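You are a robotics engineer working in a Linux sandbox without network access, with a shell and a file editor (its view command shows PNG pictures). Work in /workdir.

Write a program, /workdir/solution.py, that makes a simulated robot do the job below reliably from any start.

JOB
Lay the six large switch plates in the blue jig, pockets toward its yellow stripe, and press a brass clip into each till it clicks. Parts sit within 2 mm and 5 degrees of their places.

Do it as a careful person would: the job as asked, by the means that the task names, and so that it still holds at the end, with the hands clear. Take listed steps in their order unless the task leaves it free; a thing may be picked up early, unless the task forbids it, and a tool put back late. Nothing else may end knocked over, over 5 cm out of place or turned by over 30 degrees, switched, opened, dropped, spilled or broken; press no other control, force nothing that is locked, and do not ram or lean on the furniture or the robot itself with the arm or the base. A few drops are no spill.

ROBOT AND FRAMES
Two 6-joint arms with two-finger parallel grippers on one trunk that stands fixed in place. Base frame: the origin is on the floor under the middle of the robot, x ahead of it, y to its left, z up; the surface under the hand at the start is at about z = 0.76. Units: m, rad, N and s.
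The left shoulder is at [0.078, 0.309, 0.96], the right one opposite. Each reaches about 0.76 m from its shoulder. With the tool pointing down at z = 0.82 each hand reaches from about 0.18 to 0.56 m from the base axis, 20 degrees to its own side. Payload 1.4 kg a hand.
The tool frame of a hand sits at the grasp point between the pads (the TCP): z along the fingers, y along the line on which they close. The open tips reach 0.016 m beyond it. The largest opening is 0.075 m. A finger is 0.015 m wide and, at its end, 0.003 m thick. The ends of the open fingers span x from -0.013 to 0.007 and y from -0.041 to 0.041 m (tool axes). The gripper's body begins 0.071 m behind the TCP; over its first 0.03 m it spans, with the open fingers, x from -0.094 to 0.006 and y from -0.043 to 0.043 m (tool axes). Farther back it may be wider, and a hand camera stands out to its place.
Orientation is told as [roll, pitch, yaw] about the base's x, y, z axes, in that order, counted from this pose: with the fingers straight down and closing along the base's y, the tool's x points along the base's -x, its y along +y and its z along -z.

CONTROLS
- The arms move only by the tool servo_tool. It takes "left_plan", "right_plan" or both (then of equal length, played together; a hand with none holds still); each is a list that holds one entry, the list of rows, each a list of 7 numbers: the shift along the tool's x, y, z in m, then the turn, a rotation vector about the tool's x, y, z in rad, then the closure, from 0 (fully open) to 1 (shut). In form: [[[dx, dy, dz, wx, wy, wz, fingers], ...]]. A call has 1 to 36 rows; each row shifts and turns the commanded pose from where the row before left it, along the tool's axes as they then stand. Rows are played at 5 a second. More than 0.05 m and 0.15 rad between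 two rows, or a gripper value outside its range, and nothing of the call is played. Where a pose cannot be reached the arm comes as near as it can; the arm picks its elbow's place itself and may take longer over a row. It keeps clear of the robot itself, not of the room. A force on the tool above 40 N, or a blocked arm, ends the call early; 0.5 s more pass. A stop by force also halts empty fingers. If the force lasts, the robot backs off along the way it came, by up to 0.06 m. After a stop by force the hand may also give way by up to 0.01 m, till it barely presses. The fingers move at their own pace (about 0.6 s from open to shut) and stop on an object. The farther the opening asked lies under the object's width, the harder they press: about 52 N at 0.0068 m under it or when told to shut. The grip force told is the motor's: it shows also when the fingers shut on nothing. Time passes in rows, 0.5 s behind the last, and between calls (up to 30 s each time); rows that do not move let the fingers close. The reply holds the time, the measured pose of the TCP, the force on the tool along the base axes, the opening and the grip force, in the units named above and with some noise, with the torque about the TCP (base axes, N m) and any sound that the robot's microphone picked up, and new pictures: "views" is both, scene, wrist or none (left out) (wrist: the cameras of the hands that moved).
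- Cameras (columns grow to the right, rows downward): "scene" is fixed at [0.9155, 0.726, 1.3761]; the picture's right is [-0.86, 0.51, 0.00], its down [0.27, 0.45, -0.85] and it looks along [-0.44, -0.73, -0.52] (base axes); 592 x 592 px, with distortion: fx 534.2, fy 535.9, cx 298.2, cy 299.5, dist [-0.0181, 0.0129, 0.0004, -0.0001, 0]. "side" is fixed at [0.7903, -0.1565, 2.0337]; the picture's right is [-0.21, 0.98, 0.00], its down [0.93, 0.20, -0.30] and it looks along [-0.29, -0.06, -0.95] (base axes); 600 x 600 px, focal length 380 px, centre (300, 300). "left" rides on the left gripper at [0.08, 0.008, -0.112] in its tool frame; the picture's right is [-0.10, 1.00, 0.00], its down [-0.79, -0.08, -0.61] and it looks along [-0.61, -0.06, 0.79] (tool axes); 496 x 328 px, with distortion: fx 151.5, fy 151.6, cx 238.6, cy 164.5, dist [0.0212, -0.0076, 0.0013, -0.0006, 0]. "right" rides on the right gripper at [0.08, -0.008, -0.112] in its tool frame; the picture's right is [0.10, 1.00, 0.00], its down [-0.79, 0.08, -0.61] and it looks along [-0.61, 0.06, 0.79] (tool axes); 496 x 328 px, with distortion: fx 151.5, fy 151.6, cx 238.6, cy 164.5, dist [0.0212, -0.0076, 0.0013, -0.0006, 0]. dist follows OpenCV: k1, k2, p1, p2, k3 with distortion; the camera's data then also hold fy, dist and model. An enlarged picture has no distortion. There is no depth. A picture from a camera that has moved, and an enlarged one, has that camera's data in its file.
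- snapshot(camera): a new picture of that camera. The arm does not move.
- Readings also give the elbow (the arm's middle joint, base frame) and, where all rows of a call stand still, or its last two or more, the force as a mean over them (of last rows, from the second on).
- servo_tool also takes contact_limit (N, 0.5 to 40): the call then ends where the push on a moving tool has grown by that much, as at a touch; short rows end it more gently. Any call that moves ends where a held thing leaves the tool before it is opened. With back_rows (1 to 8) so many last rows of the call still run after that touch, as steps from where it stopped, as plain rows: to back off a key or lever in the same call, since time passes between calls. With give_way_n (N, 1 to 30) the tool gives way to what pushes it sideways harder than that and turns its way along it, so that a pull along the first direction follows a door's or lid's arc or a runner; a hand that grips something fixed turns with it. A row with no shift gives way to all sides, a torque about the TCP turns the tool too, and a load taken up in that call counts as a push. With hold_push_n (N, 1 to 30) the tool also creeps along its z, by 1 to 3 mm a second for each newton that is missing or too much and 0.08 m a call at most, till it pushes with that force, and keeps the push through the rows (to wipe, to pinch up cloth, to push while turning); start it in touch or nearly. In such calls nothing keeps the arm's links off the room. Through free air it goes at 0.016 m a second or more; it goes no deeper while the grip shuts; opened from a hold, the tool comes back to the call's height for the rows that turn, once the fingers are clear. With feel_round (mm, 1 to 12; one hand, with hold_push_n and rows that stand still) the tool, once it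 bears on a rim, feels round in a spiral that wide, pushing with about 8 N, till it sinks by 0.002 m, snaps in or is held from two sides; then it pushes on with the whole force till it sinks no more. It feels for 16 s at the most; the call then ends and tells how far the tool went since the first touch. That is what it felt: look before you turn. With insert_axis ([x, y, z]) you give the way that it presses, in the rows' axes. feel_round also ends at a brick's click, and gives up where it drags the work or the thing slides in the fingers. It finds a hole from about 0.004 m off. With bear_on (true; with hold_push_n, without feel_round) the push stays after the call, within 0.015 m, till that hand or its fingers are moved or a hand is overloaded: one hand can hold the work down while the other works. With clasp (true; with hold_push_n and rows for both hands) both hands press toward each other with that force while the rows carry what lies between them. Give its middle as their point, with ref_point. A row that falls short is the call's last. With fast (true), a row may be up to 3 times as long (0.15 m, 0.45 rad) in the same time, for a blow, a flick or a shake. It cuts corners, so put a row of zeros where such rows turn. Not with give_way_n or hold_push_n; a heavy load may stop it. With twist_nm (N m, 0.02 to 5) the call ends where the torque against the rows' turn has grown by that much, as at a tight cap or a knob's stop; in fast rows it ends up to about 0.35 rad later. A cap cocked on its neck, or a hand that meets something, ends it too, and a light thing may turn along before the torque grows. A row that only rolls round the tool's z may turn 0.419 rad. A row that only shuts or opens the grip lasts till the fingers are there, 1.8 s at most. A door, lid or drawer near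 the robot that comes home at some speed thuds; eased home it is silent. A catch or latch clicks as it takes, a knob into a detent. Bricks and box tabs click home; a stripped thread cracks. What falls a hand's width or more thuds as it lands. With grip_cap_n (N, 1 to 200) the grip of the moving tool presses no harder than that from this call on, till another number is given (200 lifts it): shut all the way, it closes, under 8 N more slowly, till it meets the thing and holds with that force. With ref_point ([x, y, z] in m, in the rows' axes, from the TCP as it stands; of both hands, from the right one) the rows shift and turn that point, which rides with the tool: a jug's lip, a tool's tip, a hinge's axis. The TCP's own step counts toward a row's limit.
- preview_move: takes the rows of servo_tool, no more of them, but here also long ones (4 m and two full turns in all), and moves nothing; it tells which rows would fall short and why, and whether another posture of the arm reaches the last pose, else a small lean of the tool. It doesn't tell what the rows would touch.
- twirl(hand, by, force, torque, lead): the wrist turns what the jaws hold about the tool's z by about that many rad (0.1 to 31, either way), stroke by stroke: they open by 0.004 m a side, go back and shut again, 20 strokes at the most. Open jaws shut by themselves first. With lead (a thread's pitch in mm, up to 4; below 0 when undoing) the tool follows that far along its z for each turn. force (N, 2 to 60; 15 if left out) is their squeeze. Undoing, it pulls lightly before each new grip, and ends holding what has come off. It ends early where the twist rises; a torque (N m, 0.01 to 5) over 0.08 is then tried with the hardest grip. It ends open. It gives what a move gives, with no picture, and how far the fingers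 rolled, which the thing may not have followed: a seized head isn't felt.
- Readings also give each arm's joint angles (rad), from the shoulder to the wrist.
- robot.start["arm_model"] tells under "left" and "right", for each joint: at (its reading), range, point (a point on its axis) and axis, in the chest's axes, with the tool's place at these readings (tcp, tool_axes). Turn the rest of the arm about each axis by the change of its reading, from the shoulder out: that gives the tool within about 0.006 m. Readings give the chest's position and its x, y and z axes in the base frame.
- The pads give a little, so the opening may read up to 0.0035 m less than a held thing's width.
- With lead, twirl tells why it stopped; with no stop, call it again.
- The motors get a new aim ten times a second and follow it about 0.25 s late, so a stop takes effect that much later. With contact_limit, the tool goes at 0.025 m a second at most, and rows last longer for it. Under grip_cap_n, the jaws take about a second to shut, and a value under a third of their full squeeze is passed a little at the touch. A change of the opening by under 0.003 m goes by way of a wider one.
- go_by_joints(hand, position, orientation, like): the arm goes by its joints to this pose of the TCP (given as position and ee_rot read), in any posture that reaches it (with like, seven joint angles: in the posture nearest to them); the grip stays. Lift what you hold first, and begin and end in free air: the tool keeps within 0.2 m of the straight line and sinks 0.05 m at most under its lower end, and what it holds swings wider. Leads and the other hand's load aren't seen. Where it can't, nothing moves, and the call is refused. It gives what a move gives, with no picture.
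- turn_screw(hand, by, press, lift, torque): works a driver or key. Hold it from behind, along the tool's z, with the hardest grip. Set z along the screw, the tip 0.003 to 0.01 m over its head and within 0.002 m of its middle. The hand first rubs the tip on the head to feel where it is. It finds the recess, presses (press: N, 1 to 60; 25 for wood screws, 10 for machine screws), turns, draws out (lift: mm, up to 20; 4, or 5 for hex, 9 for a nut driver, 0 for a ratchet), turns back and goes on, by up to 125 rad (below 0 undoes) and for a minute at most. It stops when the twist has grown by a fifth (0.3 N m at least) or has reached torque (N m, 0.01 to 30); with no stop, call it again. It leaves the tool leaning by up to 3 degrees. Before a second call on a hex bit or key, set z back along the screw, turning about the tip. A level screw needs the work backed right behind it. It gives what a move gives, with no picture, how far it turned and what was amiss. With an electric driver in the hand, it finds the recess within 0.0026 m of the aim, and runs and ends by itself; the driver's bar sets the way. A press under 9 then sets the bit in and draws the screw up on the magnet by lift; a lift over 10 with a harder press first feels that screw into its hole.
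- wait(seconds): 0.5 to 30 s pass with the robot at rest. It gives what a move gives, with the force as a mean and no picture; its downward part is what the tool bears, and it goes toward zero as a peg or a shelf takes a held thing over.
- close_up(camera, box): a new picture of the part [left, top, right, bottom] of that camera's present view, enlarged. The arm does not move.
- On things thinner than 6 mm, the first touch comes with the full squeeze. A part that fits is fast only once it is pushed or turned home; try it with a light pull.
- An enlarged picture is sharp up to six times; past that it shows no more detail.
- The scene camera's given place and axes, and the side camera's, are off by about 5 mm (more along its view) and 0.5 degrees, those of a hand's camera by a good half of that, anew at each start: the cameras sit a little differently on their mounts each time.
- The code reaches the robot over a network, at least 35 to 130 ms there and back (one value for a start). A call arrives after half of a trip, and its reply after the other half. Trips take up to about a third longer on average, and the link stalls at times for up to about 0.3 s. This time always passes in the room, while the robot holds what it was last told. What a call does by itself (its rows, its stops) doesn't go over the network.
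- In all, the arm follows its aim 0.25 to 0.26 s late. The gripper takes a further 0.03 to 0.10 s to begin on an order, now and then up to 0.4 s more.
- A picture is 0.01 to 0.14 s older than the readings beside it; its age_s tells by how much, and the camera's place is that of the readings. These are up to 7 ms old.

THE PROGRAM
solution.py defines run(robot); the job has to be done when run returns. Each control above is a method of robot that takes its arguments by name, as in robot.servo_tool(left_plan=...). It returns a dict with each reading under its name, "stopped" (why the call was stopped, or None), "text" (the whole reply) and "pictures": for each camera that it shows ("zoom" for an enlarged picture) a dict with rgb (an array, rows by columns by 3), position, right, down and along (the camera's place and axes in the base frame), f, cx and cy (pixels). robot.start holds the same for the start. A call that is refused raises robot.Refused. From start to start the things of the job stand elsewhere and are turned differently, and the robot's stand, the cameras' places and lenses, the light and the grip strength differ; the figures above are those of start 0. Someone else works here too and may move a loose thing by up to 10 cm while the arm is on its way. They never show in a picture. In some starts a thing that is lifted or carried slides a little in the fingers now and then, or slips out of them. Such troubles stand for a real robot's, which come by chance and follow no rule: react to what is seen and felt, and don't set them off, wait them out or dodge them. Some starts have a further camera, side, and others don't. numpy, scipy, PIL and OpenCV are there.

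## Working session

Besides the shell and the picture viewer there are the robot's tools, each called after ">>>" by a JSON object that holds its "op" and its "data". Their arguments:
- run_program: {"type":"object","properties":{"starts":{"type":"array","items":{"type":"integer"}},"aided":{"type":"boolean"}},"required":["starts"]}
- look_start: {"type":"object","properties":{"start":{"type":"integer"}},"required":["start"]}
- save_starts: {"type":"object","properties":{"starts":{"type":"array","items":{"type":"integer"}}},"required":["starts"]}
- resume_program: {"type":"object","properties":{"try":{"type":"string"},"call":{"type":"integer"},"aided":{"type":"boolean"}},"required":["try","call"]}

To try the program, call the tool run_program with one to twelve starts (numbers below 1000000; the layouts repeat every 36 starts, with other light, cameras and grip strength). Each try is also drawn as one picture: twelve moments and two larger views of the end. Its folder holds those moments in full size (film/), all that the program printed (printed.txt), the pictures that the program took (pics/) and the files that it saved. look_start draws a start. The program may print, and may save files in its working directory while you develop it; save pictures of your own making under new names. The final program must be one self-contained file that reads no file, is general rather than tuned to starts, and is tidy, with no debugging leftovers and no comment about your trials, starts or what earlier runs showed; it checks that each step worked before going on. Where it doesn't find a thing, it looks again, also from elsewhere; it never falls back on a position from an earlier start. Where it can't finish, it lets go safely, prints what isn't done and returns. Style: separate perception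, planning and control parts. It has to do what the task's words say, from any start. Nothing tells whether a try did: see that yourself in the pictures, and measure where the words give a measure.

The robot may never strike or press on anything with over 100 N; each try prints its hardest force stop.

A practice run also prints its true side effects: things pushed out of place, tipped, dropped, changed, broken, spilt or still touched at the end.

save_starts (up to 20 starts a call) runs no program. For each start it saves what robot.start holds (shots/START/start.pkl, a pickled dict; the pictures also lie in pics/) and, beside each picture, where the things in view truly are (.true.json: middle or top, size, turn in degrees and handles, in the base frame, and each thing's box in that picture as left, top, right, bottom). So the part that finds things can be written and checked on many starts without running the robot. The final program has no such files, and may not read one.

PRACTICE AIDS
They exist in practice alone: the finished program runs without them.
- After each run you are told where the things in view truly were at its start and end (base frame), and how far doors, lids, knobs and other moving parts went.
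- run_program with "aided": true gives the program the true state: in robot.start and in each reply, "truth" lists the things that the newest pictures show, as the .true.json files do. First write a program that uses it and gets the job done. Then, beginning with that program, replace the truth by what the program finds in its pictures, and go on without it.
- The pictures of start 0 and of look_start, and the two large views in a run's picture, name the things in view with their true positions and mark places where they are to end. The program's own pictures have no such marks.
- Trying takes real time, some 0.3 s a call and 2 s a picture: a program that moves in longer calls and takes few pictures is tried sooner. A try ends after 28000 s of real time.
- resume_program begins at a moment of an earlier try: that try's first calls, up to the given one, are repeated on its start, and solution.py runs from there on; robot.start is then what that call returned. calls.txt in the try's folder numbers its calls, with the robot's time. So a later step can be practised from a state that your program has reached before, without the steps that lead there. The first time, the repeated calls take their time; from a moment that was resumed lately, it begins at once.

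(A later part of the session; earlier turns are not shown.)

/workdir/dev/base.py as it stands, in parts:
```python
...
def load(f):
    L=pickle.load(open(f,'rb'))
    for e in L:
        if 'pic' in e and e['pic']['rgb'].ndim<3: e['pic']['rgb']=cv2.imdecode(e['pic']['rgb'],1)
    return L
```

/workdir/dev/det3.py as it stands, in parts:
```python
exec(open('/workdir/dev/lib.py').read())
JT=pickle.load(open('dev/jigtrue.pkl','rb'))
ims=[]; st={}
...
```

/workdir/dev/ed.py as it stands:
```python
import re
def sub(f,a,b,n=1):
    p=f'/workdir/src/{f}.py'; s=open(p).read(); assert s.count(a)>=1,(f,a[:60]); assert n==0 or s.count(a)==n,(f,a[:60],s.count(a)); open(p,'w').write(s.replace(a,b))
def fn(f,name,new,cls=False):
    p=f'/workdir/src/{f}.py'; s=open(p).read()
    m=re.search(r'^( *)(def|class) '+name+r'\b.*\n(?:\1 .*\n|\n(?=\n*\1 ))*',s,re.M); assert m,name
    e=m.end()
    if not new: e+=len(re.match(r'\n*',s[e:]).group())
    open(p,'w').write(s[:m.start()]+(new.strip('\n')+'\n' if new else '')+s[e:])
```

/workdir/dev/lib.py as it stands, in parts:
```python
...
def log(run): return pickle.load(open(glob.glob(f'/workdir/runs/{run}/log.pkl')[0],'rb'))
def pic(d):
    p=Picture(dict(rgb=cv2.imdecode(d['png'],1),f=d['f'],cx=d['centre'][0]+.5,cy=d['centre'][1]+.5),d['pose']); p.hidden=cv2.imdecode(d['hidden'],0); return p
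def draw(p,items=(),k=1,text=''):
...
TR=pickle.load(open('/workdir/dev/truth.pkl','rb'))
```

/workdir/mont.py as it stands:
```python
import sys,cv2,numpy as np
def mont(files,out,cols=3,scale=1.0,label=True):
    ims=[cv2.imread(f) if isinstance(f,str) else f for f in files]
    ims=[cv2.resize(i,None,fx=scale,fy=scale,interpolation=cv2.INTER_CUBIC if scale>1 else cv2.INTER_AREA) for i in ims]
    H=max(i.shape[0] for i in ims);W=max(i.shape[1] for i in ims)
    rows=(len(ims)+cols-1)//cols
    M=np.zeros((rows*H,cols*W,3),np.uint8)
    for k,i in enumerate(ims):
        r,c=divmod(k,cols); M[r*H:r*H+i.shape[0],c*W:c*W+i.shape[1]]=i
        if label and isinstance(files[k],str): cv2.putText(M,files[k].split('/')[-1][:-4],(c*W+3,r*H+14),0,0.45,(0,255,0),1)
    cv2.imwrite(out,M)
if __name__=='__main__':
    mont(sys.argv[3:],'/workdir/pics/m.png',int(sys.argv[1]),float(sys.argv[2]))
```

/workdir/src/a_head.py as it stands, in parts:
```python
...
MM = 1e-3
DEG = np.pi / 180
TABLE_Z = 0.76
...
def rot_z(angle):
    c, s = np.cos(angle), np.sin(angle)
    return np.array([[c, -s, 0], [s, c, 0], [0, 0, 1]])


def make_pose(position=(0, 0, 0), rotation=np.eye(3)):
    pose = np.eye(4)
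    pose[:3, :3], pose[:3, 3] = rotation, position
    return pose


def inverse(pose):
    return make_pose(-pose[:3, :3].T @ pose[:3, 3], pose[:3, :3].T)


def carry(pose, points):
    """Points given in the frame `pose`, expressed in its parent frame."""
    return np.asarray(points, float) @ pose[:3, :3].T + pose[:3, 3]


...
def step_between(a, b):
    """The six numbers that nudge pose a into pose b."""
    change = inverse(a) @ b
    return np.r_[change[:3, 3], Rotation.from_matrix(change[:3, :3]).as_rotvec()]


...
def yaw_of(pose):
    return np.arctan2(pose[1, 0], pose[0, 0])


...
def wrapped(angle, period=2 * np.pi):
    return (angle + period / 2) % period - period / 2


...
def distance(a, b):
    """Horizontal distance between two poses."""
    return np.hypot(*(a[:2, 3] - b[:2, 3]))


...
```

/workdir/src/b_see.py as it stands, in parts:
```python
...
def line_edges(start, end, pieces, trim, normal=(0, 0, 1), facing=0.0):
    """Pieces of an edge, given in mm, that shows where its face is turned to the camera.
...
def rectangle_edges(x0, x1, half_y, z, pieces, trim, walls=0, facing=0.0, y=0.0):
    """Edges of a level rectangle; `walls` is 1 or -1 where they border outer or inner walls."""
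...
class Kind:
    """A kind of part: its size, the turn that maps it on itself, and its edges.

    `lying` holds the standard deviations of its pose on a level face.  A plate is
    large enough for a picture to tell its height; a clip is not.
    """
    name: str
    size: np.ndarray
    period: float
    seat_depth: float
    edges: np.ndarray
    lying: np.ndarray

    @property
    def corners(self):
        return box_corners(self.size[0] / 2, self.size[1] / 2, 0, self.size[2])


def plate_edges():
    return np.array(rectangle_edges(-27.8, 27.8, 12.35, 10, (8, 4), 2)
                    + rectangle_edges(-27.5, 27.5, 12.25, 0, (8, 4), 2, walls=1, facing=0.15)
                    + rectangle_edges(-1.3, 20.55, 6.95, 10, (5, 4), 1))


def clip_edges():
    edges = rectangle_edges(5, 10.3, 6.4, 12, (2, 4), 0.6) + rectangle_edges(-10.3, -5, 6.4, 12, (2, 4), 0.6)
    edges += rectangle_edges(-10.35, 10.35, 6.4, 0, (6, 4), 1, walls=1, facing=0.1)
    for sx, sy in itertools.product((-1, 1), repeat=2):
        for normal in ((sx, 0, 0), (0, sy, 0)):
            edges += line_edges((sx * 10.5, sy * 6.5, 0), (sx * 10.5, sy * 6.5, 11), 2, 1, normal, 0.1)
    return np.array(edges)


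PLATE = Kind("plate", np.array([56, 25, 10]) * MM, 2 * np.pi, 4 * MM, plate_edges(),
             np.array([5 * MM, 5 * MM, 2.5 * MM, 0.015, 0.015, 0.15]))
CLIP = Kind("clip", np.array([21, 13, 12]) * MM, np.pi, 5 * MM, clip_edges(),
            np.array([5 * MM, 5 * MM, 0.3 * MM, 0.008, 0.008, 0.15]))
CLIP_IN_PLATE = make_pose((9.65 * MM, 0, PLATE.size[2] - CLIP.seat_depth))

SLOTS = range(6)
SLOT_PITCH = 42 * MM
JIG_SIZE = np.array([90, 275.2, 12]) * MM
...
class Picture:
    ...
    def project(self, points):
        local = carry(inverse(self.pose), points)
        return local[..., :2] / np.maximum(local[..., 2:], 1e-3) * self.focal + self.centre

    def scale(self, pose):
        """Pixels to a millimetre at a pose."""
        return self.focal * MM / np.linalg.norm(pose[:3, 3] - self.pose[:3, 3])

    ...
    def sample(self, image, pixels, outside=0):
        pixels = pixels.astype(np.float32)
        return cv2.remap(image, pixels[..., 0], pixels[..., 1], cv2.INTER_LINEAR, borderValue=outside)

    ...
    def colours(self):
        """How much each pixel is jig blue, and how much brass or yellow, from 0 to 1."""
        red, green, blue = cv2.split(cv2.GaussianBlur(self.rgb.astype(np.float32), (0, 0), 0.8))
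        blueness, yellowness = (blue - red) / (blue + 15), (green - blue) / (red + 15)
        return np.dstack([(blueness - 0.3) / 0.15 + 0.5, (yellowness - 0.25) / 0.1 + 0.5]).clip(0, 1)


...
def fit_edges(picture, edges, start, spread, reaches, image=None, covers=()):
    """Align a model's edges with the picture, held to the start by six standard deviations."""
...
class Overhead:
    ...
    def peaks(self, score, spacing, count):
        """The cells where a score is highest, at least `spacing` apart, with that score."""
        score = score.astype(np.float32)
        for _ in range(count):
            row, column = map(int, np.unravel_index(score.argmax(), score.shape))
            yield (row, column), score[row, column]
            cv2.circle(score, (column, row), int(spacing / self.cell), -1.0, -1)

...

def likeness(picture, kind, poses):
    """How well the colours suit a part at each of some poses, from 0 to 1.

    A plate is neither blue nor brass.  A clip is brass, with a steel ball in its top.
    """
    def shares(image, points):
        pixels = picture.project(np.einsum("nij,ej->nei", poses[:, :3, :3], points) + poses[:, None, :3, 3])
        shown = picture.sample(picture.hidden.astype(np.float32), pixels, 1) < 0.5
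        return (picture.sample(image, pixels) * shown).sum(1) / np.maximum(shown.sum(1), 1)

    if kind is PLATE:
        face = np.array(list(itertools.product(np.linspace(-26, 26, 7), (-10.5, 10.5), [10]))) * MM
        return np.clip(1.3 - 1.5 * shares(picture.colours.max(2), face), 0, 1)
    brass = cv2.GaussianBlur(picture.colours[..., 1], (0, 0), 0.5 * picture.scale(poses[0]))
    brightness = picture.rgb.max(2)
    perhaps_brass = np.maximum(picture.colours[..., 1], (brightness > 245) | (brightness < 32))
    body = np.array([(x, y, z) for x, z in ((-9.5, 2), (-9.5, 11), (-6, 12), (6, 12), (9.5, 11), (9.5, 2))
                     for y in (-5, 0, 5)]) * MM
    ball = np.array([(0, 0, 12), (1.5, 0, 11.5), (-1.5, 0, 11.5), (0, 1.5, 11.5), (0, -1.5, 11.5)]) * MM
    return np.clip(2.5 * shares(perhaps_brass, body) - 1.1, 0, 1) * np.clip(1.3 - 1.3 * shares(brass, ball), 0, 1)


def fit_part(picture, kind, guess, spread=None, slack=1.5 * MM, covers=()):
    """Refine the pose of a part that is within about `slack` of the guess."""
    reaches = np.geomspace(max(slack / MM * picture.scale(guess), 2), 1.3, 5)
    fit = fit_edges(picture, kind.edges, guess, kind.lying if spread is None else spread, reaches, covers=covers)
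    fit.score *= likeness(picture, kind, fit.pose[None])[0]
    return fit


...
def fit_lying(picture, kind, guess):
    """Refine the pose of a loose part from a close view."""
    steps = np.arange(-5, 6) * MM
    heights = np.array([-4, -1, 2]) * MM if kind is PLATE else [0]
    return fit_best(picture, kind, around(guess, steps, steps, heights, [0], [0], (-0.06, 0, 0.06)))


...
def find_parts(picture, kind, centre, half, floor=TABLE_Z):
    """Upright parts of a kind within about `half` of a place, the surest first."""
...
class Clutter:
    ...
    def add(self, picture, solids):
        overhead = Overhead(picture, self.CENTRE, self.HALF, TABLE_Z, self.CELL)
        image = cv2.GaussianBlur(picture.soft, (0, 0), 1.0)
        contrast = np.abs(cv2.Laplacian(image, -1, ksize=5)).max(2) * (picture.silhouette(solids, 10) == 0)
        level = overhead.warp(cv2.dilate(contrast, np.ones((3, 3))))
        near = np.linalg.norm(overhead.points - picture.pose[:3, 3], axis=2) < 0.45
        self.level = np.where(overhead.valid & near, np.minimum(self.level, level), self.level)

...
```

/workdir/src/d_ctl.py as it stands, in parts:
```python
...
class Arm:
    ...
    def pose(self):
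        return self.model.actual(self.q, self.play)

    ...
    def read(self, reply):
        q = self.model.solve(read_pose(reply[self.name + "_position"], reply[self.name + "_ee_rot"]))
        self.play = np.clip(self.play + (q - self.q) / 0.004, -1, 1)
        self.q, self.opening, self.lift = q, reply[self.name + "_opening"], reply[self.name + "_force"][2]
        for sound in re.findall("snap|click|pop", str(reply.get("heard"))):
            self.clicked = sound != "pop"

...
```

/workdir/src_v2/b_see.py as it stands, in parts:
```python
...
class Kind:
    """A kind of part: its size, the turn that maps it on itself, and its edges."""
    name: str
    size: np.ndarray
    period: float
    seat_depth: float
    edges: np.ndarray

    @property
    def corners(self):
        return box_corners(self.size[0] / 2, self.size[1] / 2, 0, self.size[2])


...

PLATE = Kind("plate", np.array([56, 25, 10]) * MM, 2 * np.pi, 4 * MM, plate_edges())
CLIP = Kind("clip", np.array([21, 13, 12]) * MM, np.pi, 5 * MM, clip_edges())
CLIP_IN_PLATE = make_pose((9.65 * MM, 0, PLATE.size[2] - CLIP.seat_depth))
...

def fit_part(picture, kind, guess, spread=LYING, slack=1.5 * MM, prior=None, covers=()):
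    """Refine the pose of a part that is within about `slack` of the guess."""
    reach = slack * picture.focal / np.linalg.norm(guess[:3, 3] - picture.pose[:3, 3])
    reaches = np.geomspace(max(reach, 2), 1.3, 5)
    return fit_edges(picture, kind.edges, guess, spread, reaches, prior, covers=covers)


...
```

View /workdir/pics/m.png

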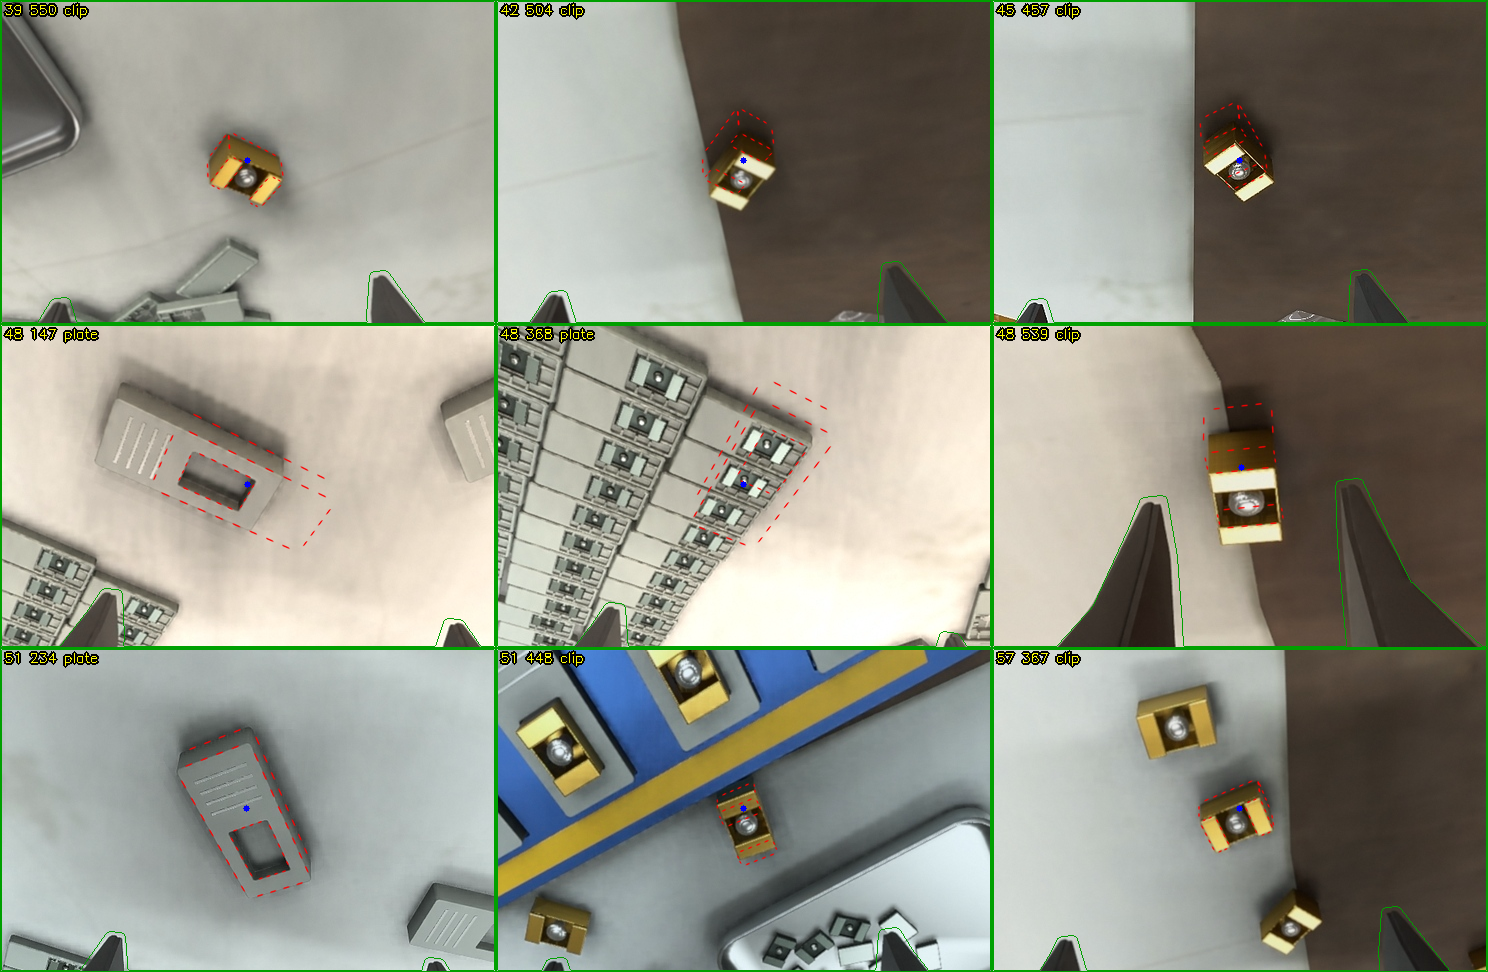

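```bash
cd /workdir && cat > dev/stages.py <<'EOF'
exec(open('/workdir/dev/lib.py').read())
def f(v,n=1): return '['+' '.join(f'{x:.{n}f}' for x in np.ravel(v))+']'
kind=sys.argv[1]; n=0
for run in sys.argv[2:]:
    S=[]
    for e in log(run):
        t=e['tag']
        if t=='move': mv=e
        if t=='approach': ap=e; S=[]
        if t=='stage': S.append(e)
        if t=='held': h=e
        if t=='inserted' and e['kind']==kind:
            ok=abs(e['off'][:2]).max()<(1.5 if kind=='plate' else 2.2) and e['off'][2]<(2.8 if kind=='plate' else 3.8)
            g=mv['grasp']; sg=np.sign(S[1]['want'][:2])
            n+=ok
            if not ok or n%12==0: print('ok ' if ok else 'BAD',run[9:],e['call'],f"{mv['arm'][0]} q{g[0]} t{g[1]/DEG:.0f} e{ap['q'][2]:.1f}",f(sg,0),' '.join(f(np.r_[s['off'][:2]*sg,s['off'][2]]) for s in S),'>',f(np.r_[e['off'][:2]*sg,e['off'][2]]),f(e['off'][3:],0),'h%.2f'%h['fit']['score'])
EOF
python3 dev/stages.py plate $(cd runs; ls -d 018_*) | cut -c1-190; for s in 39 42 45 48; do python3 dev/trace.py 018_start$s 0 100 | grep touch; done
```

```text
BAD 39 166 r q0 t0 e-0.0 [-1 -1] [-4.2 -5.3 0.4] [-1.5 -2.3 1.1] [-1.1 -1.4 -0.2] [-1.5 -1.6 -0.3] > [-2.5 -1.8 0.4] [16 -14 -6] h0.76
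BAD 39 176 r q0 t0 e-0.0 [-1 -1] [-3.0 -2.9 -1.4] [-1.6 -1.7 0.5] [-0.4 -1.5 -0.6] [-1.0 -2.2 -0.8] > [-2.4 -2.0 0.2] [23 -19 1] h0.84
BAD 39 187 r q0 t0 e-0.2 [1 -1] [-5.3 -4.3 0.5] [1.6 -0.2 0.7] [4.0 2.9 -0.2] [2.7 1.0 -1.4] > [3.1 0.6 -0.5] [21 3 1] h0.84
BAD 39 197 r q0 t0 e-0.2 [1 -1] [-4.9 -3.3 0.3] [-0.4 -0.9 0.2] [3.6 2.3 -0.7] [3.0 -0.3 -1.7] > [3.1 0.4 -0.7] [11 5 -3] h0.74
BAD 39 262 r q0 t0 e-0.0 [-1 -1] [-4.0 -3.1 3.3] [-1.6 0.9 4.5] [-0.3 1.0 2.7] [-1.2 0.4 3.4] > [-1.1 0.4 4.4] [14 -4 -5] h1.00
BAD 39 324 r q1 t21 e0.1 [-1 -1] [-4.2 -3.6 1.4] [-2.1 -2.4 3.0] [0.0 -1.8 1.4] [-0.4 -1.6 -0.5] > [-0.2 -1.9 -0.3] [33 1 5] h0.93
BAD 39 334 r q1 t21 e0.1 [-1 -1] [-2.8 -3.4 1.1] [-0.8 -1.4 4.0] [3.4 1.9 2.6] [2.9 1.3 1.5] > [2.6 1.9 2.3] [14 12 9] h0.98
BAD 39 344 r q1 t21 e-0.0 [1 -1] [-4.5 -3.5 1.1] [-1.0 -1.2 1.4] [0.4 0.3 0.2] [-1.6 -1.7 0.5] > [-2.0 -1.8 1.4] [33 36 8] h0.95
BAD 42 163 r q1 t0 e0.1 [-1 -1] [-5.0 -4.2 2.7] [-2.2 -0.3 3.2] [-0.8 0.4 0.7] [-1.3 -0.4 1.3] > [-2.1 -0.1 2.8] [11 -10 -3] h0.90
BAD 42 275 r q0 t21 e-0.1 [-1 -1] [-2.8 -3.0 1.6] [-2.0 -1.7 3.8] [-3.3 0.4 1.8] [-3.5 0.0 -0.2] > [-4.1 0.6 -0.2] [9 -17 -6] h0.69
BAD 42 284 r q0 t21 e-0.1 [-1 -1] [-4.8 -3.3 -0.1] [-2.4 -0.8 2.9] [3.2 5.6 0.2] [-0.5 3.1 0.0] > [-0.8 3.5 1.7] [5 -4 -1] h0.74
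BAD 42 293 r q0 t21 e-0.2 [1 -1] [-5.0 -3.6 0.1] [4.1 1.4 1.6] [5.4 2.9 -1.1] [3.8 0.8 -1.6] > [3.9 0.8 -0.1] [11 -2 3] h0.71
BAD 42 302 r q0 t21 e-0.2 [1 -1] [-4.0 -2.3 0.3] [4.1 1.4 1.5] [5.3 2.7 -1.1] [3.5 0.7 -1.6] > [3.7 0.7 -0.1] [11 -1 4] h0.74
ok  42 337 l q0 t0 e-0.0 [-1 1] [-2.7 -4.3 4.5] [0.4 0.7 4.9] [2.0 1.3 2.4] [0.7 -0.0 0.3] > [0.7 0.1 0.9] [-8 1 2] h0.88
BAD 45 220 r q1 t21 e-0.4 [-1 -1] [-5.8 -5.5 4.5] [-0.9 -1.2 7.4] [0.2 2.0 5.5] [-0.2 1.9 3.6] > [0.6 2.6 3.6] [8 6 -2] h0.88
BAD 45 327 l q0 t0 e0.3 [-1 1] [-5.3 -4.1 4.5] [-0.7 1.0 4.3] [-1.2 1.0 3.8] [-2.3 -0.3 3.9] > [-1.6 0.1 4.7] [-18 -10 -0] h1.00
BAD 48 196 r q0 t21 e-0.3 [-1 -1] [-3.9 -4.6 7.2] [-0.7 -0.5 5.9] [-0.7 -0.7 6.2] [-1.6 -1.3 6.3] > [-1.7 -1.1 5.3] [10 -3 -1] h0.82
BAD 48 206 r q0 t21 e-0.2 [-1 -1] [-5.5 -4.7 6.1] [-0.2 -0.8 5.1] [1.5 -1.4 4.5] [0.3 -1.5 5.0] > [-1.1 -0.6 5.0] [10 -12 -6] h0.82
BAD 48 215 r q0 t21 e-0.3 [1 -1] [-5.1 -4.6 5.5] [-2.0 -0.9 4.3] [-1.4 -0.3 4.8] [3.2 -1.0 4.1] > [5.4 -0.1 4.0] [7 -39 -1] h0.97
BAD 48 224 r q0 t21 e-0.4 [1 -1] [-5.2 -4.4 5.2] [-1.7 0.1 3.6] [-0.6 0.7 2.4] [-1.9 -1.0 0.6] > [-1.8 -0.5 1.4] [7 -0 0] h0.85
BAD 48 260 l q0 t0 e0.2 [-1 1] [-4.0 -5.7 5.3] [-1.0 -1.6 5.3] [-0.3 -1.1 5.2] [-0.9 -1.9 4.7] > [-0.8 -2.1 5.6] [-20 2 2] h0.97
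BAD 48 401 r q0 t21 e-0.4 [-1 -1] [-4.9 -5.6 6.3] [-0.3 -1.0 5.6] [0.8 -1.1 5.6] [-1.5 -1.5 5.2] > [-7.4 -0.8 4.5] [15 -15 -3] h0.94
ok  48 413 r q0 t21 e-0.4 [-1 -1] [-4.6 -4.5 4.8] [2.0 -1.1 3.8] [3.8 -1.1 4.1] [2.1 -0.8 1.0] > [1.1 0.1 1.1] [13 5 -0] h0.88
BAD 51 144 r q1 t0 e-0.3 [-1 -1] [-2.6 -2.7 3.3] [-1.8 0.1 4.0] [-1.3 0.4 3.6] [-2.8 -0.6 3.9] > [-2.1 0.5 4.0] [8 -8 -2] h0.98
BAD 51 208 r q1 t21 e-0.2 [-1 -1] [-2.1 -2.7 2.7] [-0.9 0.2 3.7] [-0.0 0.4 4.6] [-1.2 -0.7 2.7] > [-1.8 -0.5 3.4] [28 -16 -0] h0.79
BAD 51 218 r q1 t21 e-0.3 [-1 -1] [-4.6 -2.6 2.3] [-0.5 0.2 3.8] [1.4 3.2 4.8] [-0.2 1.3 2.7] > [-0.9 2.2 3.5] [15 2 -4] h0.88
BAD 54 166 r q0 t0 e-0.0 [-1 -1] [-4.5 -3.6 5.7] [-2.7 0.6 5.0] [-2.9 0.5 4.9] [-3.6 -0.5 5.1] > [-2.9 0.4 3.9] [15 -11 -0] h0.88
BAD 54 251 r q0 t6 e-0.2 [-1 -1] [-5.2 -4.1 7.3] [-2.8 0.6 6.8] [-3.0 0.6 6.0] [-3.9 -0.0 5.9] > [-3.7 0.2 5.0] [17 -22 2] h0.85
BAD 54 261 r q0 t6 e-0.2 [-1 -1] [-6.6 -4.7 6.3] [-3.1 -1.1 6.0] [-2.3 -1.6 6.1] [-2.7 -2.1 5.5] > [-2.7 -1.7 5.8] [27 -2 -2] h0.94
BAD 54 299 r q3 t21 e0.3 [-1 -1] [-4.9 -4.5 6.2] [-2.2 -1.2 5.8] [-1.9 -0.4 5.2] [-3.4 -0.6 4.9] > [-2.5 -1.2 4.9] [15 -12 2] h0.79
ok  54 308 r q3 t21 e0.3 [-1 -1] [-3.3 -3.2 5.3] [-0.7 -0.4 4.8] [0.3 -0.0 2.8] [-0.4 -1.0 1.1] > [-0.2 -1.3 1.3] [13 -4 8] h0.77
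BAD 57 168 r q0 t6 e-0.2 [-1 -1] [-3.5 -4.1 4.8] [-2.5 -0.8 4.9] [-2.1 -0.4 4.3] [-2.7 -0.9 4.7] > [-2.4 0.3 3.7] [16 -14 1] h0.97
BAD 57 321 r q0 t0 e-0.2 [-1 -1] [-5.4 -5.4 4.9] [-1.2 0.6 4.9] [-0.4 1.4 4.2] [-1.0 0.6 4.2] > [-1.3 0.7 4.9] [11 1 -7] h1.00
BAD 60 171 r q0 t0 e0.0 [-1 -1] [-6.3 -3.3 4.6] [-4.3 0.1 5.3] [-2.4 0.9 3.9] [-3.3 -0.5 4.3] > [-2.6 0.4 4.4] [17 -8 -8] h0.97
BAD 60 330 r q1 t21 e-0.3 [-1 -1] [-4.5 -2.7 3.0] [-0.3 -0.8 6.2] [-0.6 0.5 5.7] [-2.3 -1.1 2.9] > [-2.2 -0.7 2.9] [24 -16 -1] h0.89
BAD 60 341 r q1 t21 e-0.3 [-1 -1] [-5.6 -4.3 4.0] [-0.1 -0.1 5.5] [0.5 3.0 5.2] [-0.4 1.5 3.6] > [-0.9 1.2 3.6] [5 -4 -11] h0.88
ok  60 351 r q1 t21 e-0.4 [1 -1] [-5.0 -3.1 2.7] [1.1 -0.3 2.3] [3.0 1.3 0.5] [0.4 -0.6 -1.2] > [0.4 -1.1 -0.6] [19 6 1] h0.71
a[1.0 -0.6 0.1]q-0.16 27 touch tip [1.5 63.5 0.8] model [1.4 62.8 -0.7] F 4.9 0.95
a[0.4 2.0 -0.3]q-0.14 58 touch tip [1.8 -65.1 0.5] model [1.9 -63.7 -0.2] F 5.6 0.95
a[-0.3 0.3 -0.0]q-0.17 27 touch tip [-0.1 63.0 0.8] model [0.7 62.6 -0.3] F 5.3 0.97
a[0.3 -0.7 1.0]q-0.11 56 touch tip [0.5 -63.7 1.0] model [-0.3 -62.3 -0.5] F 6.4 0.96
a[-0.0 1.0 0.1]q0.17 27 touch tip [-0.6 62.9 0.1] model [-1.0 62.7 -1.3] F 5.9 1.00
a[-2.6 -1.0 0.3]q-0.75 56 touch tip [2.5 -61.8 1.1] model [1.4 -61.5 0.2] F 4.7 1.00
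a[1.1 -1.1 -0.6]q-0.04 27 touch tip [-0.2 64.9 1.2] model [0.1 64.6 -0.1] F 5.2 0.96
a[0.1 -1.0 -1.5]q-0.32 56 touch tip [-0.2 -64.5 2.0] model [-1.5 -63.0 -0.1] F 5.1 0.83
```

```bash
cd /workdir && python3 dev/trace.py 018_start39 145 180 | cut -c1-900; python3 dev/trace.py 018_start42 256 295 | cut -c1-900;  python3 dev/trace.py 018_start48 176 210 | cut -c1-900; cat > /tmp/s2.py <<'EOF'
exec(open('/workdir/dev/lib.py').read())
ims=[]
for run,calls in(('018_start39',(155,167)),('018_start42',(262,276)),('018_start48',(183,197))):
    L=log(run)
    for i,e in enumerate(L):
        if e['tag']=='held' and calls[0]<=e['call']<=calls[1]:
            j=L[i+1]; p=pic(e['picture'])
            f=fit_part(p,PLATE,e['fit']['pose'],[3e-3,3e-3,5e-3,.05,.05,.05]); g=fit_edges(p,j['edges'],j['fit']['pose'],[5e-3]*3+[.02]*3,(3,2,1.5,1.2),covers=[carry(f.pose,PLATE.corners)])
            print(run,e['call'],'free plate',step_between(e['fit']['pose'],f.pose)*1e3,round(f.score,2),'free jig',step_between(j['fit']['pose'],g.pose)*1e3,round(g.score,2))
            ims.append(draw(p,[(PLATE.edges,e['fit']['pose']),(j['edges'],j['fit']['pose'])],1,f"{run} {e['call']}"))
mont([ims[i] for i in (0,2,4,1,3,5)],'pics/m.png',3,1)
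EOF
python3 /tmp/s2.py
```

```text
insp0.91[-0.6 0.1 0.6][22 1 -0] 
148 t324 plate r q0 t0 a0 g8.0 [0.512 -0.248 0.761]>1 hov 0.98[1.9 -1.8 -3.5] a[-2.6 -0.7 0.1]q-0.57 a[-1.8 -1.2 0.6]q-0.59 grip[-2.4 -1.6 4.2] o-0.7 h0.68[1.8 0.0 0.1][-0 -18 1] a[-0.5 -2.4 0.3]q-0.03 a[-0.0 -0.7 0.6] h0.76 IN[2.5 1.8 0.4] h0.67 a[-1.4 1.5 -0.4]q-0.05 a[0.1 0.4 1.1] h0.84 IN[2.4 2.0 0.2] h0.68 a[-3.6 -2.3 -2.6]q-0.16 

256 t515 plate r q0 t21 a0 g8.0 [0.585 -0.340 0.759]>4 hov 0.96[1.4 -2.3 -2.5] a[-1.2 -0.3 -0.3]q-0.70 a[-0.1 -0.0 -1.7]q-0.69 a[-1.5 -0.0 0.6] grip[-2.1 -0.0 2.2] o-0.8 h0.67 a[0.6 -2.7 2.7]q-0.06 a[0.2 -0.1 0.1] h0.69 IN[4.1 -0.6 -0.2] h0.76 a[0.3 0.5 1.0]q-0.09 h0.74 j0.92[-0.4 0.1 -1.7] IN[0.8 -3.5 1.7] h0.82 a[-0.1 0.1 1.3]q-0.20 h0.71 IN[3.9 -0.8 -0.1] 

176 t380 plate r q0 t21 a-16 g8.0 [0.635 -0.290 0.757]>4 hov 1.00[2.4 0.7 -3.0] a[-0.4 2.1 -1.0]q-0.64 a[-1.7 0.9 -1.5]q-0.65 a[1.5 0.9 1.5] a[-1.1 -0.2 -0.1] grip[-1.4 -1.2 -0.1] o-0.9 h0.85[-1.2 -0.0 -0.1][0 20 1] j0.90[-1.9 0.3 -2.4] a[-1.1 -2.6 2.9]q-0.26 a[0.3 -0.7 1.1] h0.82 j0.86[-1.7 0.6 -1.6] IN[1.7 1.1 5.3] h0.84 a[-1.1 1.6 -1.2]q-0.25 a[-0.5 0.3 0.9] h0.82 j0.83[-1.6 0.3 -1.2] IN[1.1 0.6 5.0] h0.88 a[0.0 -1.3 0.2]q-0.34 
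018_start39 159 free plate [-2.903  0.285  4.685  9.929  7.134  9.803] 0.97 free jig [ 0.043 -0.001 -0.074 -0.461 -0.62  -0.303] 0.96
018_start39 166 free plate [-2.977  0.245  4.282  6.165 26.77   7.646] 0.85 free jig [ 0.011  0.007 -0.003 -0.484  0.844 -0.36 ] 0.95
018_start42 268 free plate [-4.684  0.378  3.513 15.875 26.63  -3.208] 0.93 free jig [-0.209  0.029  0.217 -2.179  1.91  -1.69 ] 0.94
018_start42 275 free plate [-1.037  0.128  0.625  5.952 -5.836  1.478] 0.82 free jig [-0.236  0.018  0.227 -1.922  2.648 -1.314] 0.91
018_start48 189 free plate [ 1.135  0.045 -0.539  1.385  8.827  6.798] 0.98 free jig [-0.379  0.062  0.353 -2.535  4.888 -1.636] 0.96
018_start48 196 free plate [ 1.93   0.131 -1.164  6.713 -8.544  6.281] 0.91 free jig [-0.625  0.069  0.34  -1.016  6.249 -1.93 ] 0.97
```

View /workdir/pics/m.png

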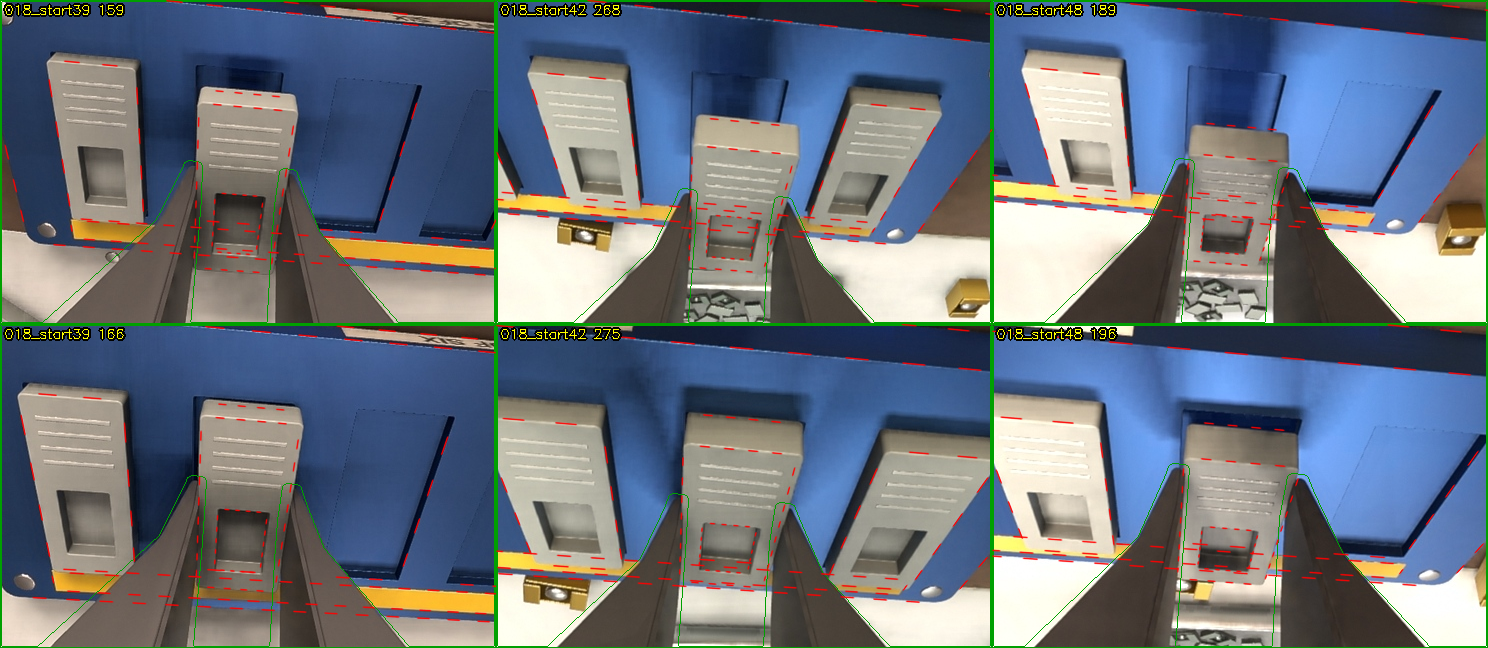

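```bash
cd /workdir && cat > /tmp/g.py <<'EOF'
exec(open('/workdir/dev/lib.py').read())
D=[];ims=[]
for run in sorted(glob.glob('runs/018_*')):
    L=log(run[5:]); k=0
    for e in L:
        if e['tag']=='approach': a=e
        if e['tag']=='grip': D.append((e['miss'][2]*1e3,a['miss'][2]*1e3))
        if e['tag']=='hover' and e['kind']=='clip':
            k+=1
            if k in(2,5):
                p=pic(e['picture']); f=fit_part(p,CLIP,e['fit']['pose'],[3e-3,3e-3,3e-3,.01,.01,.1]); c=p.project(carry(f.pose,[(0,0,.006)]))[0]*2
                im=draw(p,[(CLIP.edges,f.pose)],2); im=cv2.getRectSubPix(im,(380,380),tuple(map(float,c)))
                cv2.putText(im,'%.2f %.2f z%.1f'%(e['fit']['score'],f.score,(f.pose[2,3]-TABLE_Z)*1e3),(4,14),0,.5,(0,0,255)); ims.append(im)
D=np.array(D); d=D[:,0]-D[:,1]; print(len(d),np.sort(d).round(1)[[0,1,2,5,20,50,80,-12,-10,-8,-6,-5,-4,-3,-2,-1]])
mont(ims[:12],'pics/m.png',4,1)
EOF
python3 /tmp/g.py
```

```text
112 [-1.4 -1.2 -0.8 -0.7 -0.2  0.   0.2  0.5  0.5  0.6  0.8  1.   1.1  1.2  1.6  3.6]
```

View /workdir/pics/m.png

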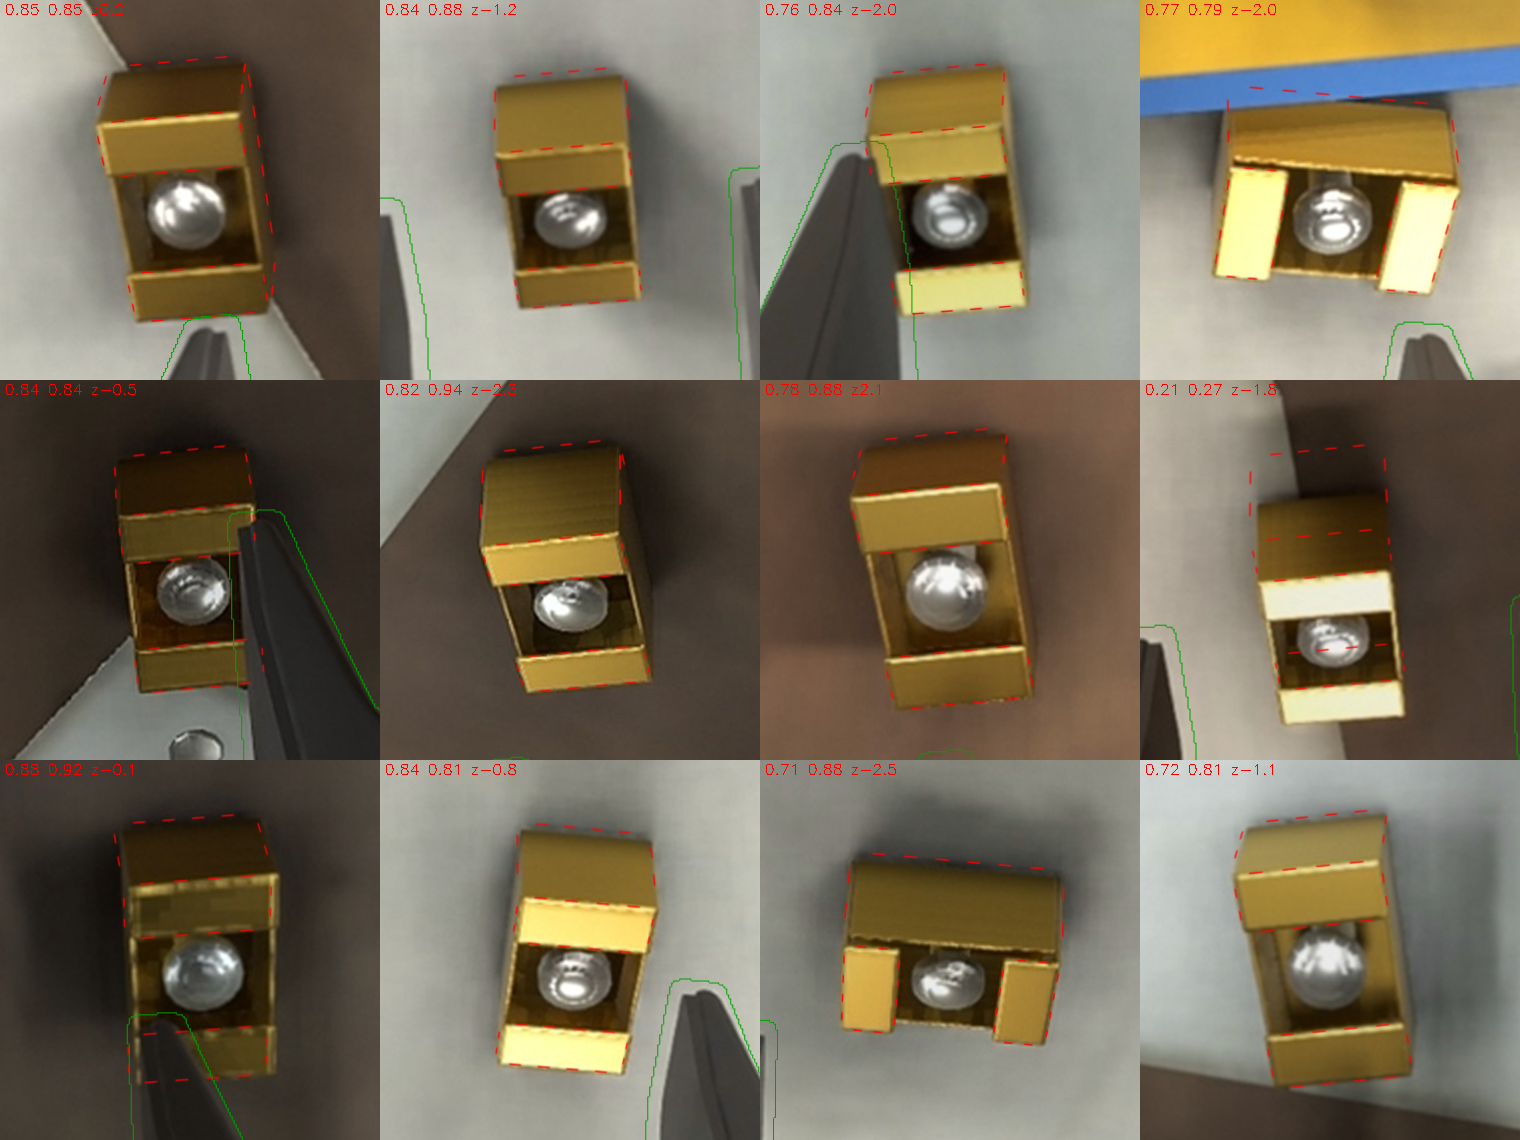

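```bash
cd /workdir && cat > /tmp/e2.py <<'EOF'
exec(open('/workdir/dev/ed.py').read())
sub('b_see','''    edges += rectangle_edges(-10.35, 10.35, 6.4, 0, (6, 4), 1, walls=1, facing=0.1)
''','''    edges += rectangle_edges(-10.3, 10.3, 6.3, 0.4, (6, 4), 1, walls=1, facing=0.1)
    edges += line_edges((-5, -6.3, 11), (5, -6.3, 11), 2, 1) + line_edges((-5, 6.3, 11), (5, 6.3, 11), 2, 1)
''')
sub('b_see','''    """A kind of part: its size, the turn that maps it on itself, and its edges.

    `lying` holds the standard deviations of its pose on a level face.  A plate is
    large enough for a picture to tell its height; a clip is not.
    """
''','''    """A kind of part: its size, the turn that maps it on itself, and its edges."""
''')
sub('b_see','''    edges: np.ndarray
    lying: np.ndarray
''','''    edges: np.ndarray
''')
sub('b_see','''plate_edges(),
             np.array([5 * MM, 5 * MM, 2.5 * MM, 0.015, 0.015, 0.15]))''','plate_edges())')
sub('b_see','''clip_edges(),
            np.array([5 * MM, 5 * MM, 0.3 * MM, 0.008, 0.008, 0.15]))''','clip_edges())')
sub('b_see','''SLOTS = range(6)
''','''# Standard deviations of the pose of a part that lies on a level face.
LYING = np.array([5 * MM, 5 * MM, 2.5 * MM, 0.012, 0.012, 0.15])

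SLOTS = range(6)
''')
sub('b_see','kind.lying if spread is None else spread','spread')
sub('b_see','spread=None','spread=LYING',0)
sub('b_see','''        blueness, yellowness = (blue - red) / (blue + 15), (green - blue) / (red + 15)
''','''        blueness, yellowness = (blue - red) / (blue + 15), (green - blue) / (red + 15)
        yellowness *= 1 + np.clip((green - 235) / 15, 0, 1)
''')
fn('b_see','likeness','''
def likeness(picture, kind, poses):
    """How well the colours suit a part at each of some poses, from 0 to 1.

    A plate is plain and neither blue nor brass.  A clip is brass, with a steel ball in its top.
    """
    def shares(image, points):
        pixels = picture.project(np.einsum("nij,ej->nei", poses[:, :3, :3], points * MM) + poses[:, None, :3, 3])
        shown = picture.sample(picture.hidden.astype(np.float32), pixels, 1) < 0.5
        return (picture.sample(image, pixels) * shown).sum(1) / np.maximum(shown.sum(1), 1)

    def grid(*steps):
        return np.array(list(itertools.product(*steps)), float)

    if kind is PLATE:
        face = grid(np.linspace(-25, 25, 11), (-9.8, 9.8), [10])
        return np.clip(1.3 - 1.5 * shares(picture.colours.max(2), face), 0, 1)
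    brass = cv2.GaussianBlur(picture.colours[..., 1], (0, 0), 0.5 * picture.scale(poses[0]))
    brightness = picture.rgb.max(2)
    perhaps_brass = np.maximum(picture.colours[..., 1], 0.7 * ((brightness > 245) | (brightness < 32)))
    body = np.r_[grid((-9.5, 9.5), (-5, 0, 5), (2, 11)), grid((-6, 6), (-5, 0, 5), [12])]
    ball = np.r_[grid((-1.5, 0, 1.5), [0], [11.5]), grid([0], (-1.5, 1.5), [11.5])]
    return np.clip(2.5 * shares(perhaps_brass.astype(np.float32), body) - 1.1, 0, 1) * np.clip(1.3 - 1.3 * shares(brass, ball), 0, 1)
''')
sub('b_see','''    steps = np.arange(-5, 6) * MM
    for cell, score in overhead.peaks(blobs, 0.012, 8):
        if score > 0.2:''','''    steps = np.arange(-7, 8) * 1.2 * MM
    for cell, score in overhead.peaks(blobs, 0.012, 10):
        if score > 0.12:''')
EOF
python3 /tmp/e2.py; cat > dev/det4.py <<'EOF'
exec(open('/workdir/dev/lib.py').read())
# detection over survey and confirm pictures; truth from layout (before anything of that kind moved)
import time,multiprocessing as mp
cv2.setNumThreads(1)
JT=pickle.load(open('dev/jigtrue.pkl','rb')); KIND={'plate':(PLATE,'large'),'clip':(CLIP,'brass')}[sys.argv[1]]
def one(run):
    kind,nm=KIND; L=log(run); s=int(run.split('start')[1])%36; J=[e for e in L if e['tag']=='cal'][0]['jig']
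    W=J@inverse(make_pose((*JT[s],0.772))); tr=[W@make_pose((*t['centre'][:2],0.76),rot_z(t['yaw']*DEG)) for t in TR[s] if nm in t['name']]
    R=[]; last=[]; moved=False
    for e in L:
        if e['tag']=='move': moved=True
        if e['tag']=='grip': pass
        if e['tag']!='examine': continue
        if moved and (e['picture']['pose'][2,3]>1.0 or any(np.linalg.norm(e['point']-q)<0.003 for q in last) or min(distance(k,make_pose(e['point'])) for k in tr)>0.012): continue
        last.append(e['point']); p=pic(e['picture']); t0=time.time()
        F=[f for f in find_parts(p,kind,e['point'],0.05 if moved else 0.14) if (abs(carry(inverse(J),f.pose[:3,3])[:2])>JIG_SIZE[:2]/2).any()]; dt=time.time()-t0
        hit=set()
        def crop(pose,txt,ov):
            c=p.project(carry(pose,[(0,0,.006)]))[0]; k=160/(p.scale(pose)*(45 if kind is CLIP else 90))
            im=cv2.getRectSubPix(draw(p,[(kind.edges,pose)]*ov,k),(160,160),tuple(map(float,c*k))); cv2.putText(im,txt,(2,12),0,.4,(0,0,255)); return im
        for f in F:
            i=min(range(6),key=lambda i:distance(tr[i],f.pose)); ok=distance(tr[i],f.pose)<0.013 and abs(wrapped(yaw_of(f.pose)-yaw_of(tr[i]),kind.period))<0.15
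            if ok: hit.add(i)
            if ok or not moved: R.append(('tp' if ok else 'fp',f.score,crop(f.pose,f"{run[9:]} {e['call']} {'' if ok else 'FP'}{f.score:.2f}",1),dt))
        for i,k in enumerate(tr):
            px=p.project(carry(k,kind.corners)); vis=(px>4).all() and (px<(492,324)).all() and not p.sample(p.hidden,px[None]).any() and abs(k[:2,3]-e['point'][:2]).max()<(0.012 if moved else 0.13)
            if vis and i not in hit: R.append(('miss',0,crop(k,f"{run[9:]} {e['call']} miss",0),dt))
    return R
with mp.Pool(2) as P: R=sum(P.map(one,sys.argv[2:]),[])
tp=sorted([r for r in R if r[0]=='tp'],key=lambda r:r[1]); fp=sorted([r for r in R if r[0]=='fp'],key=lambda r:-r[1]); ms=[r for r in R if r[0]=='miss']
print('tp',len(tp),np.percentile([r[1] for r in tp],[0,1,5,50]),'fp',len(fp),[round(float(r[1]),2) for r in fp[:12]],'miss',len(ms),'time',np.mean([r[3] for r in R]))
mont([r[2] for r in tp[:10]+fp[:10]+ms[:20]],'pics/m.png',10,1)
EOF
time python3 dev/det4.py clip $(cd runs; ls -d 017_* 018_*)
```

```text
tp 284 [0.602 0.641 0.751 0.891] fp 2 [0.65, 0.6] miss 17 time 2.085678990524594
real	5m23.479s
user	9m54.499s
sys	0m43.835s
```

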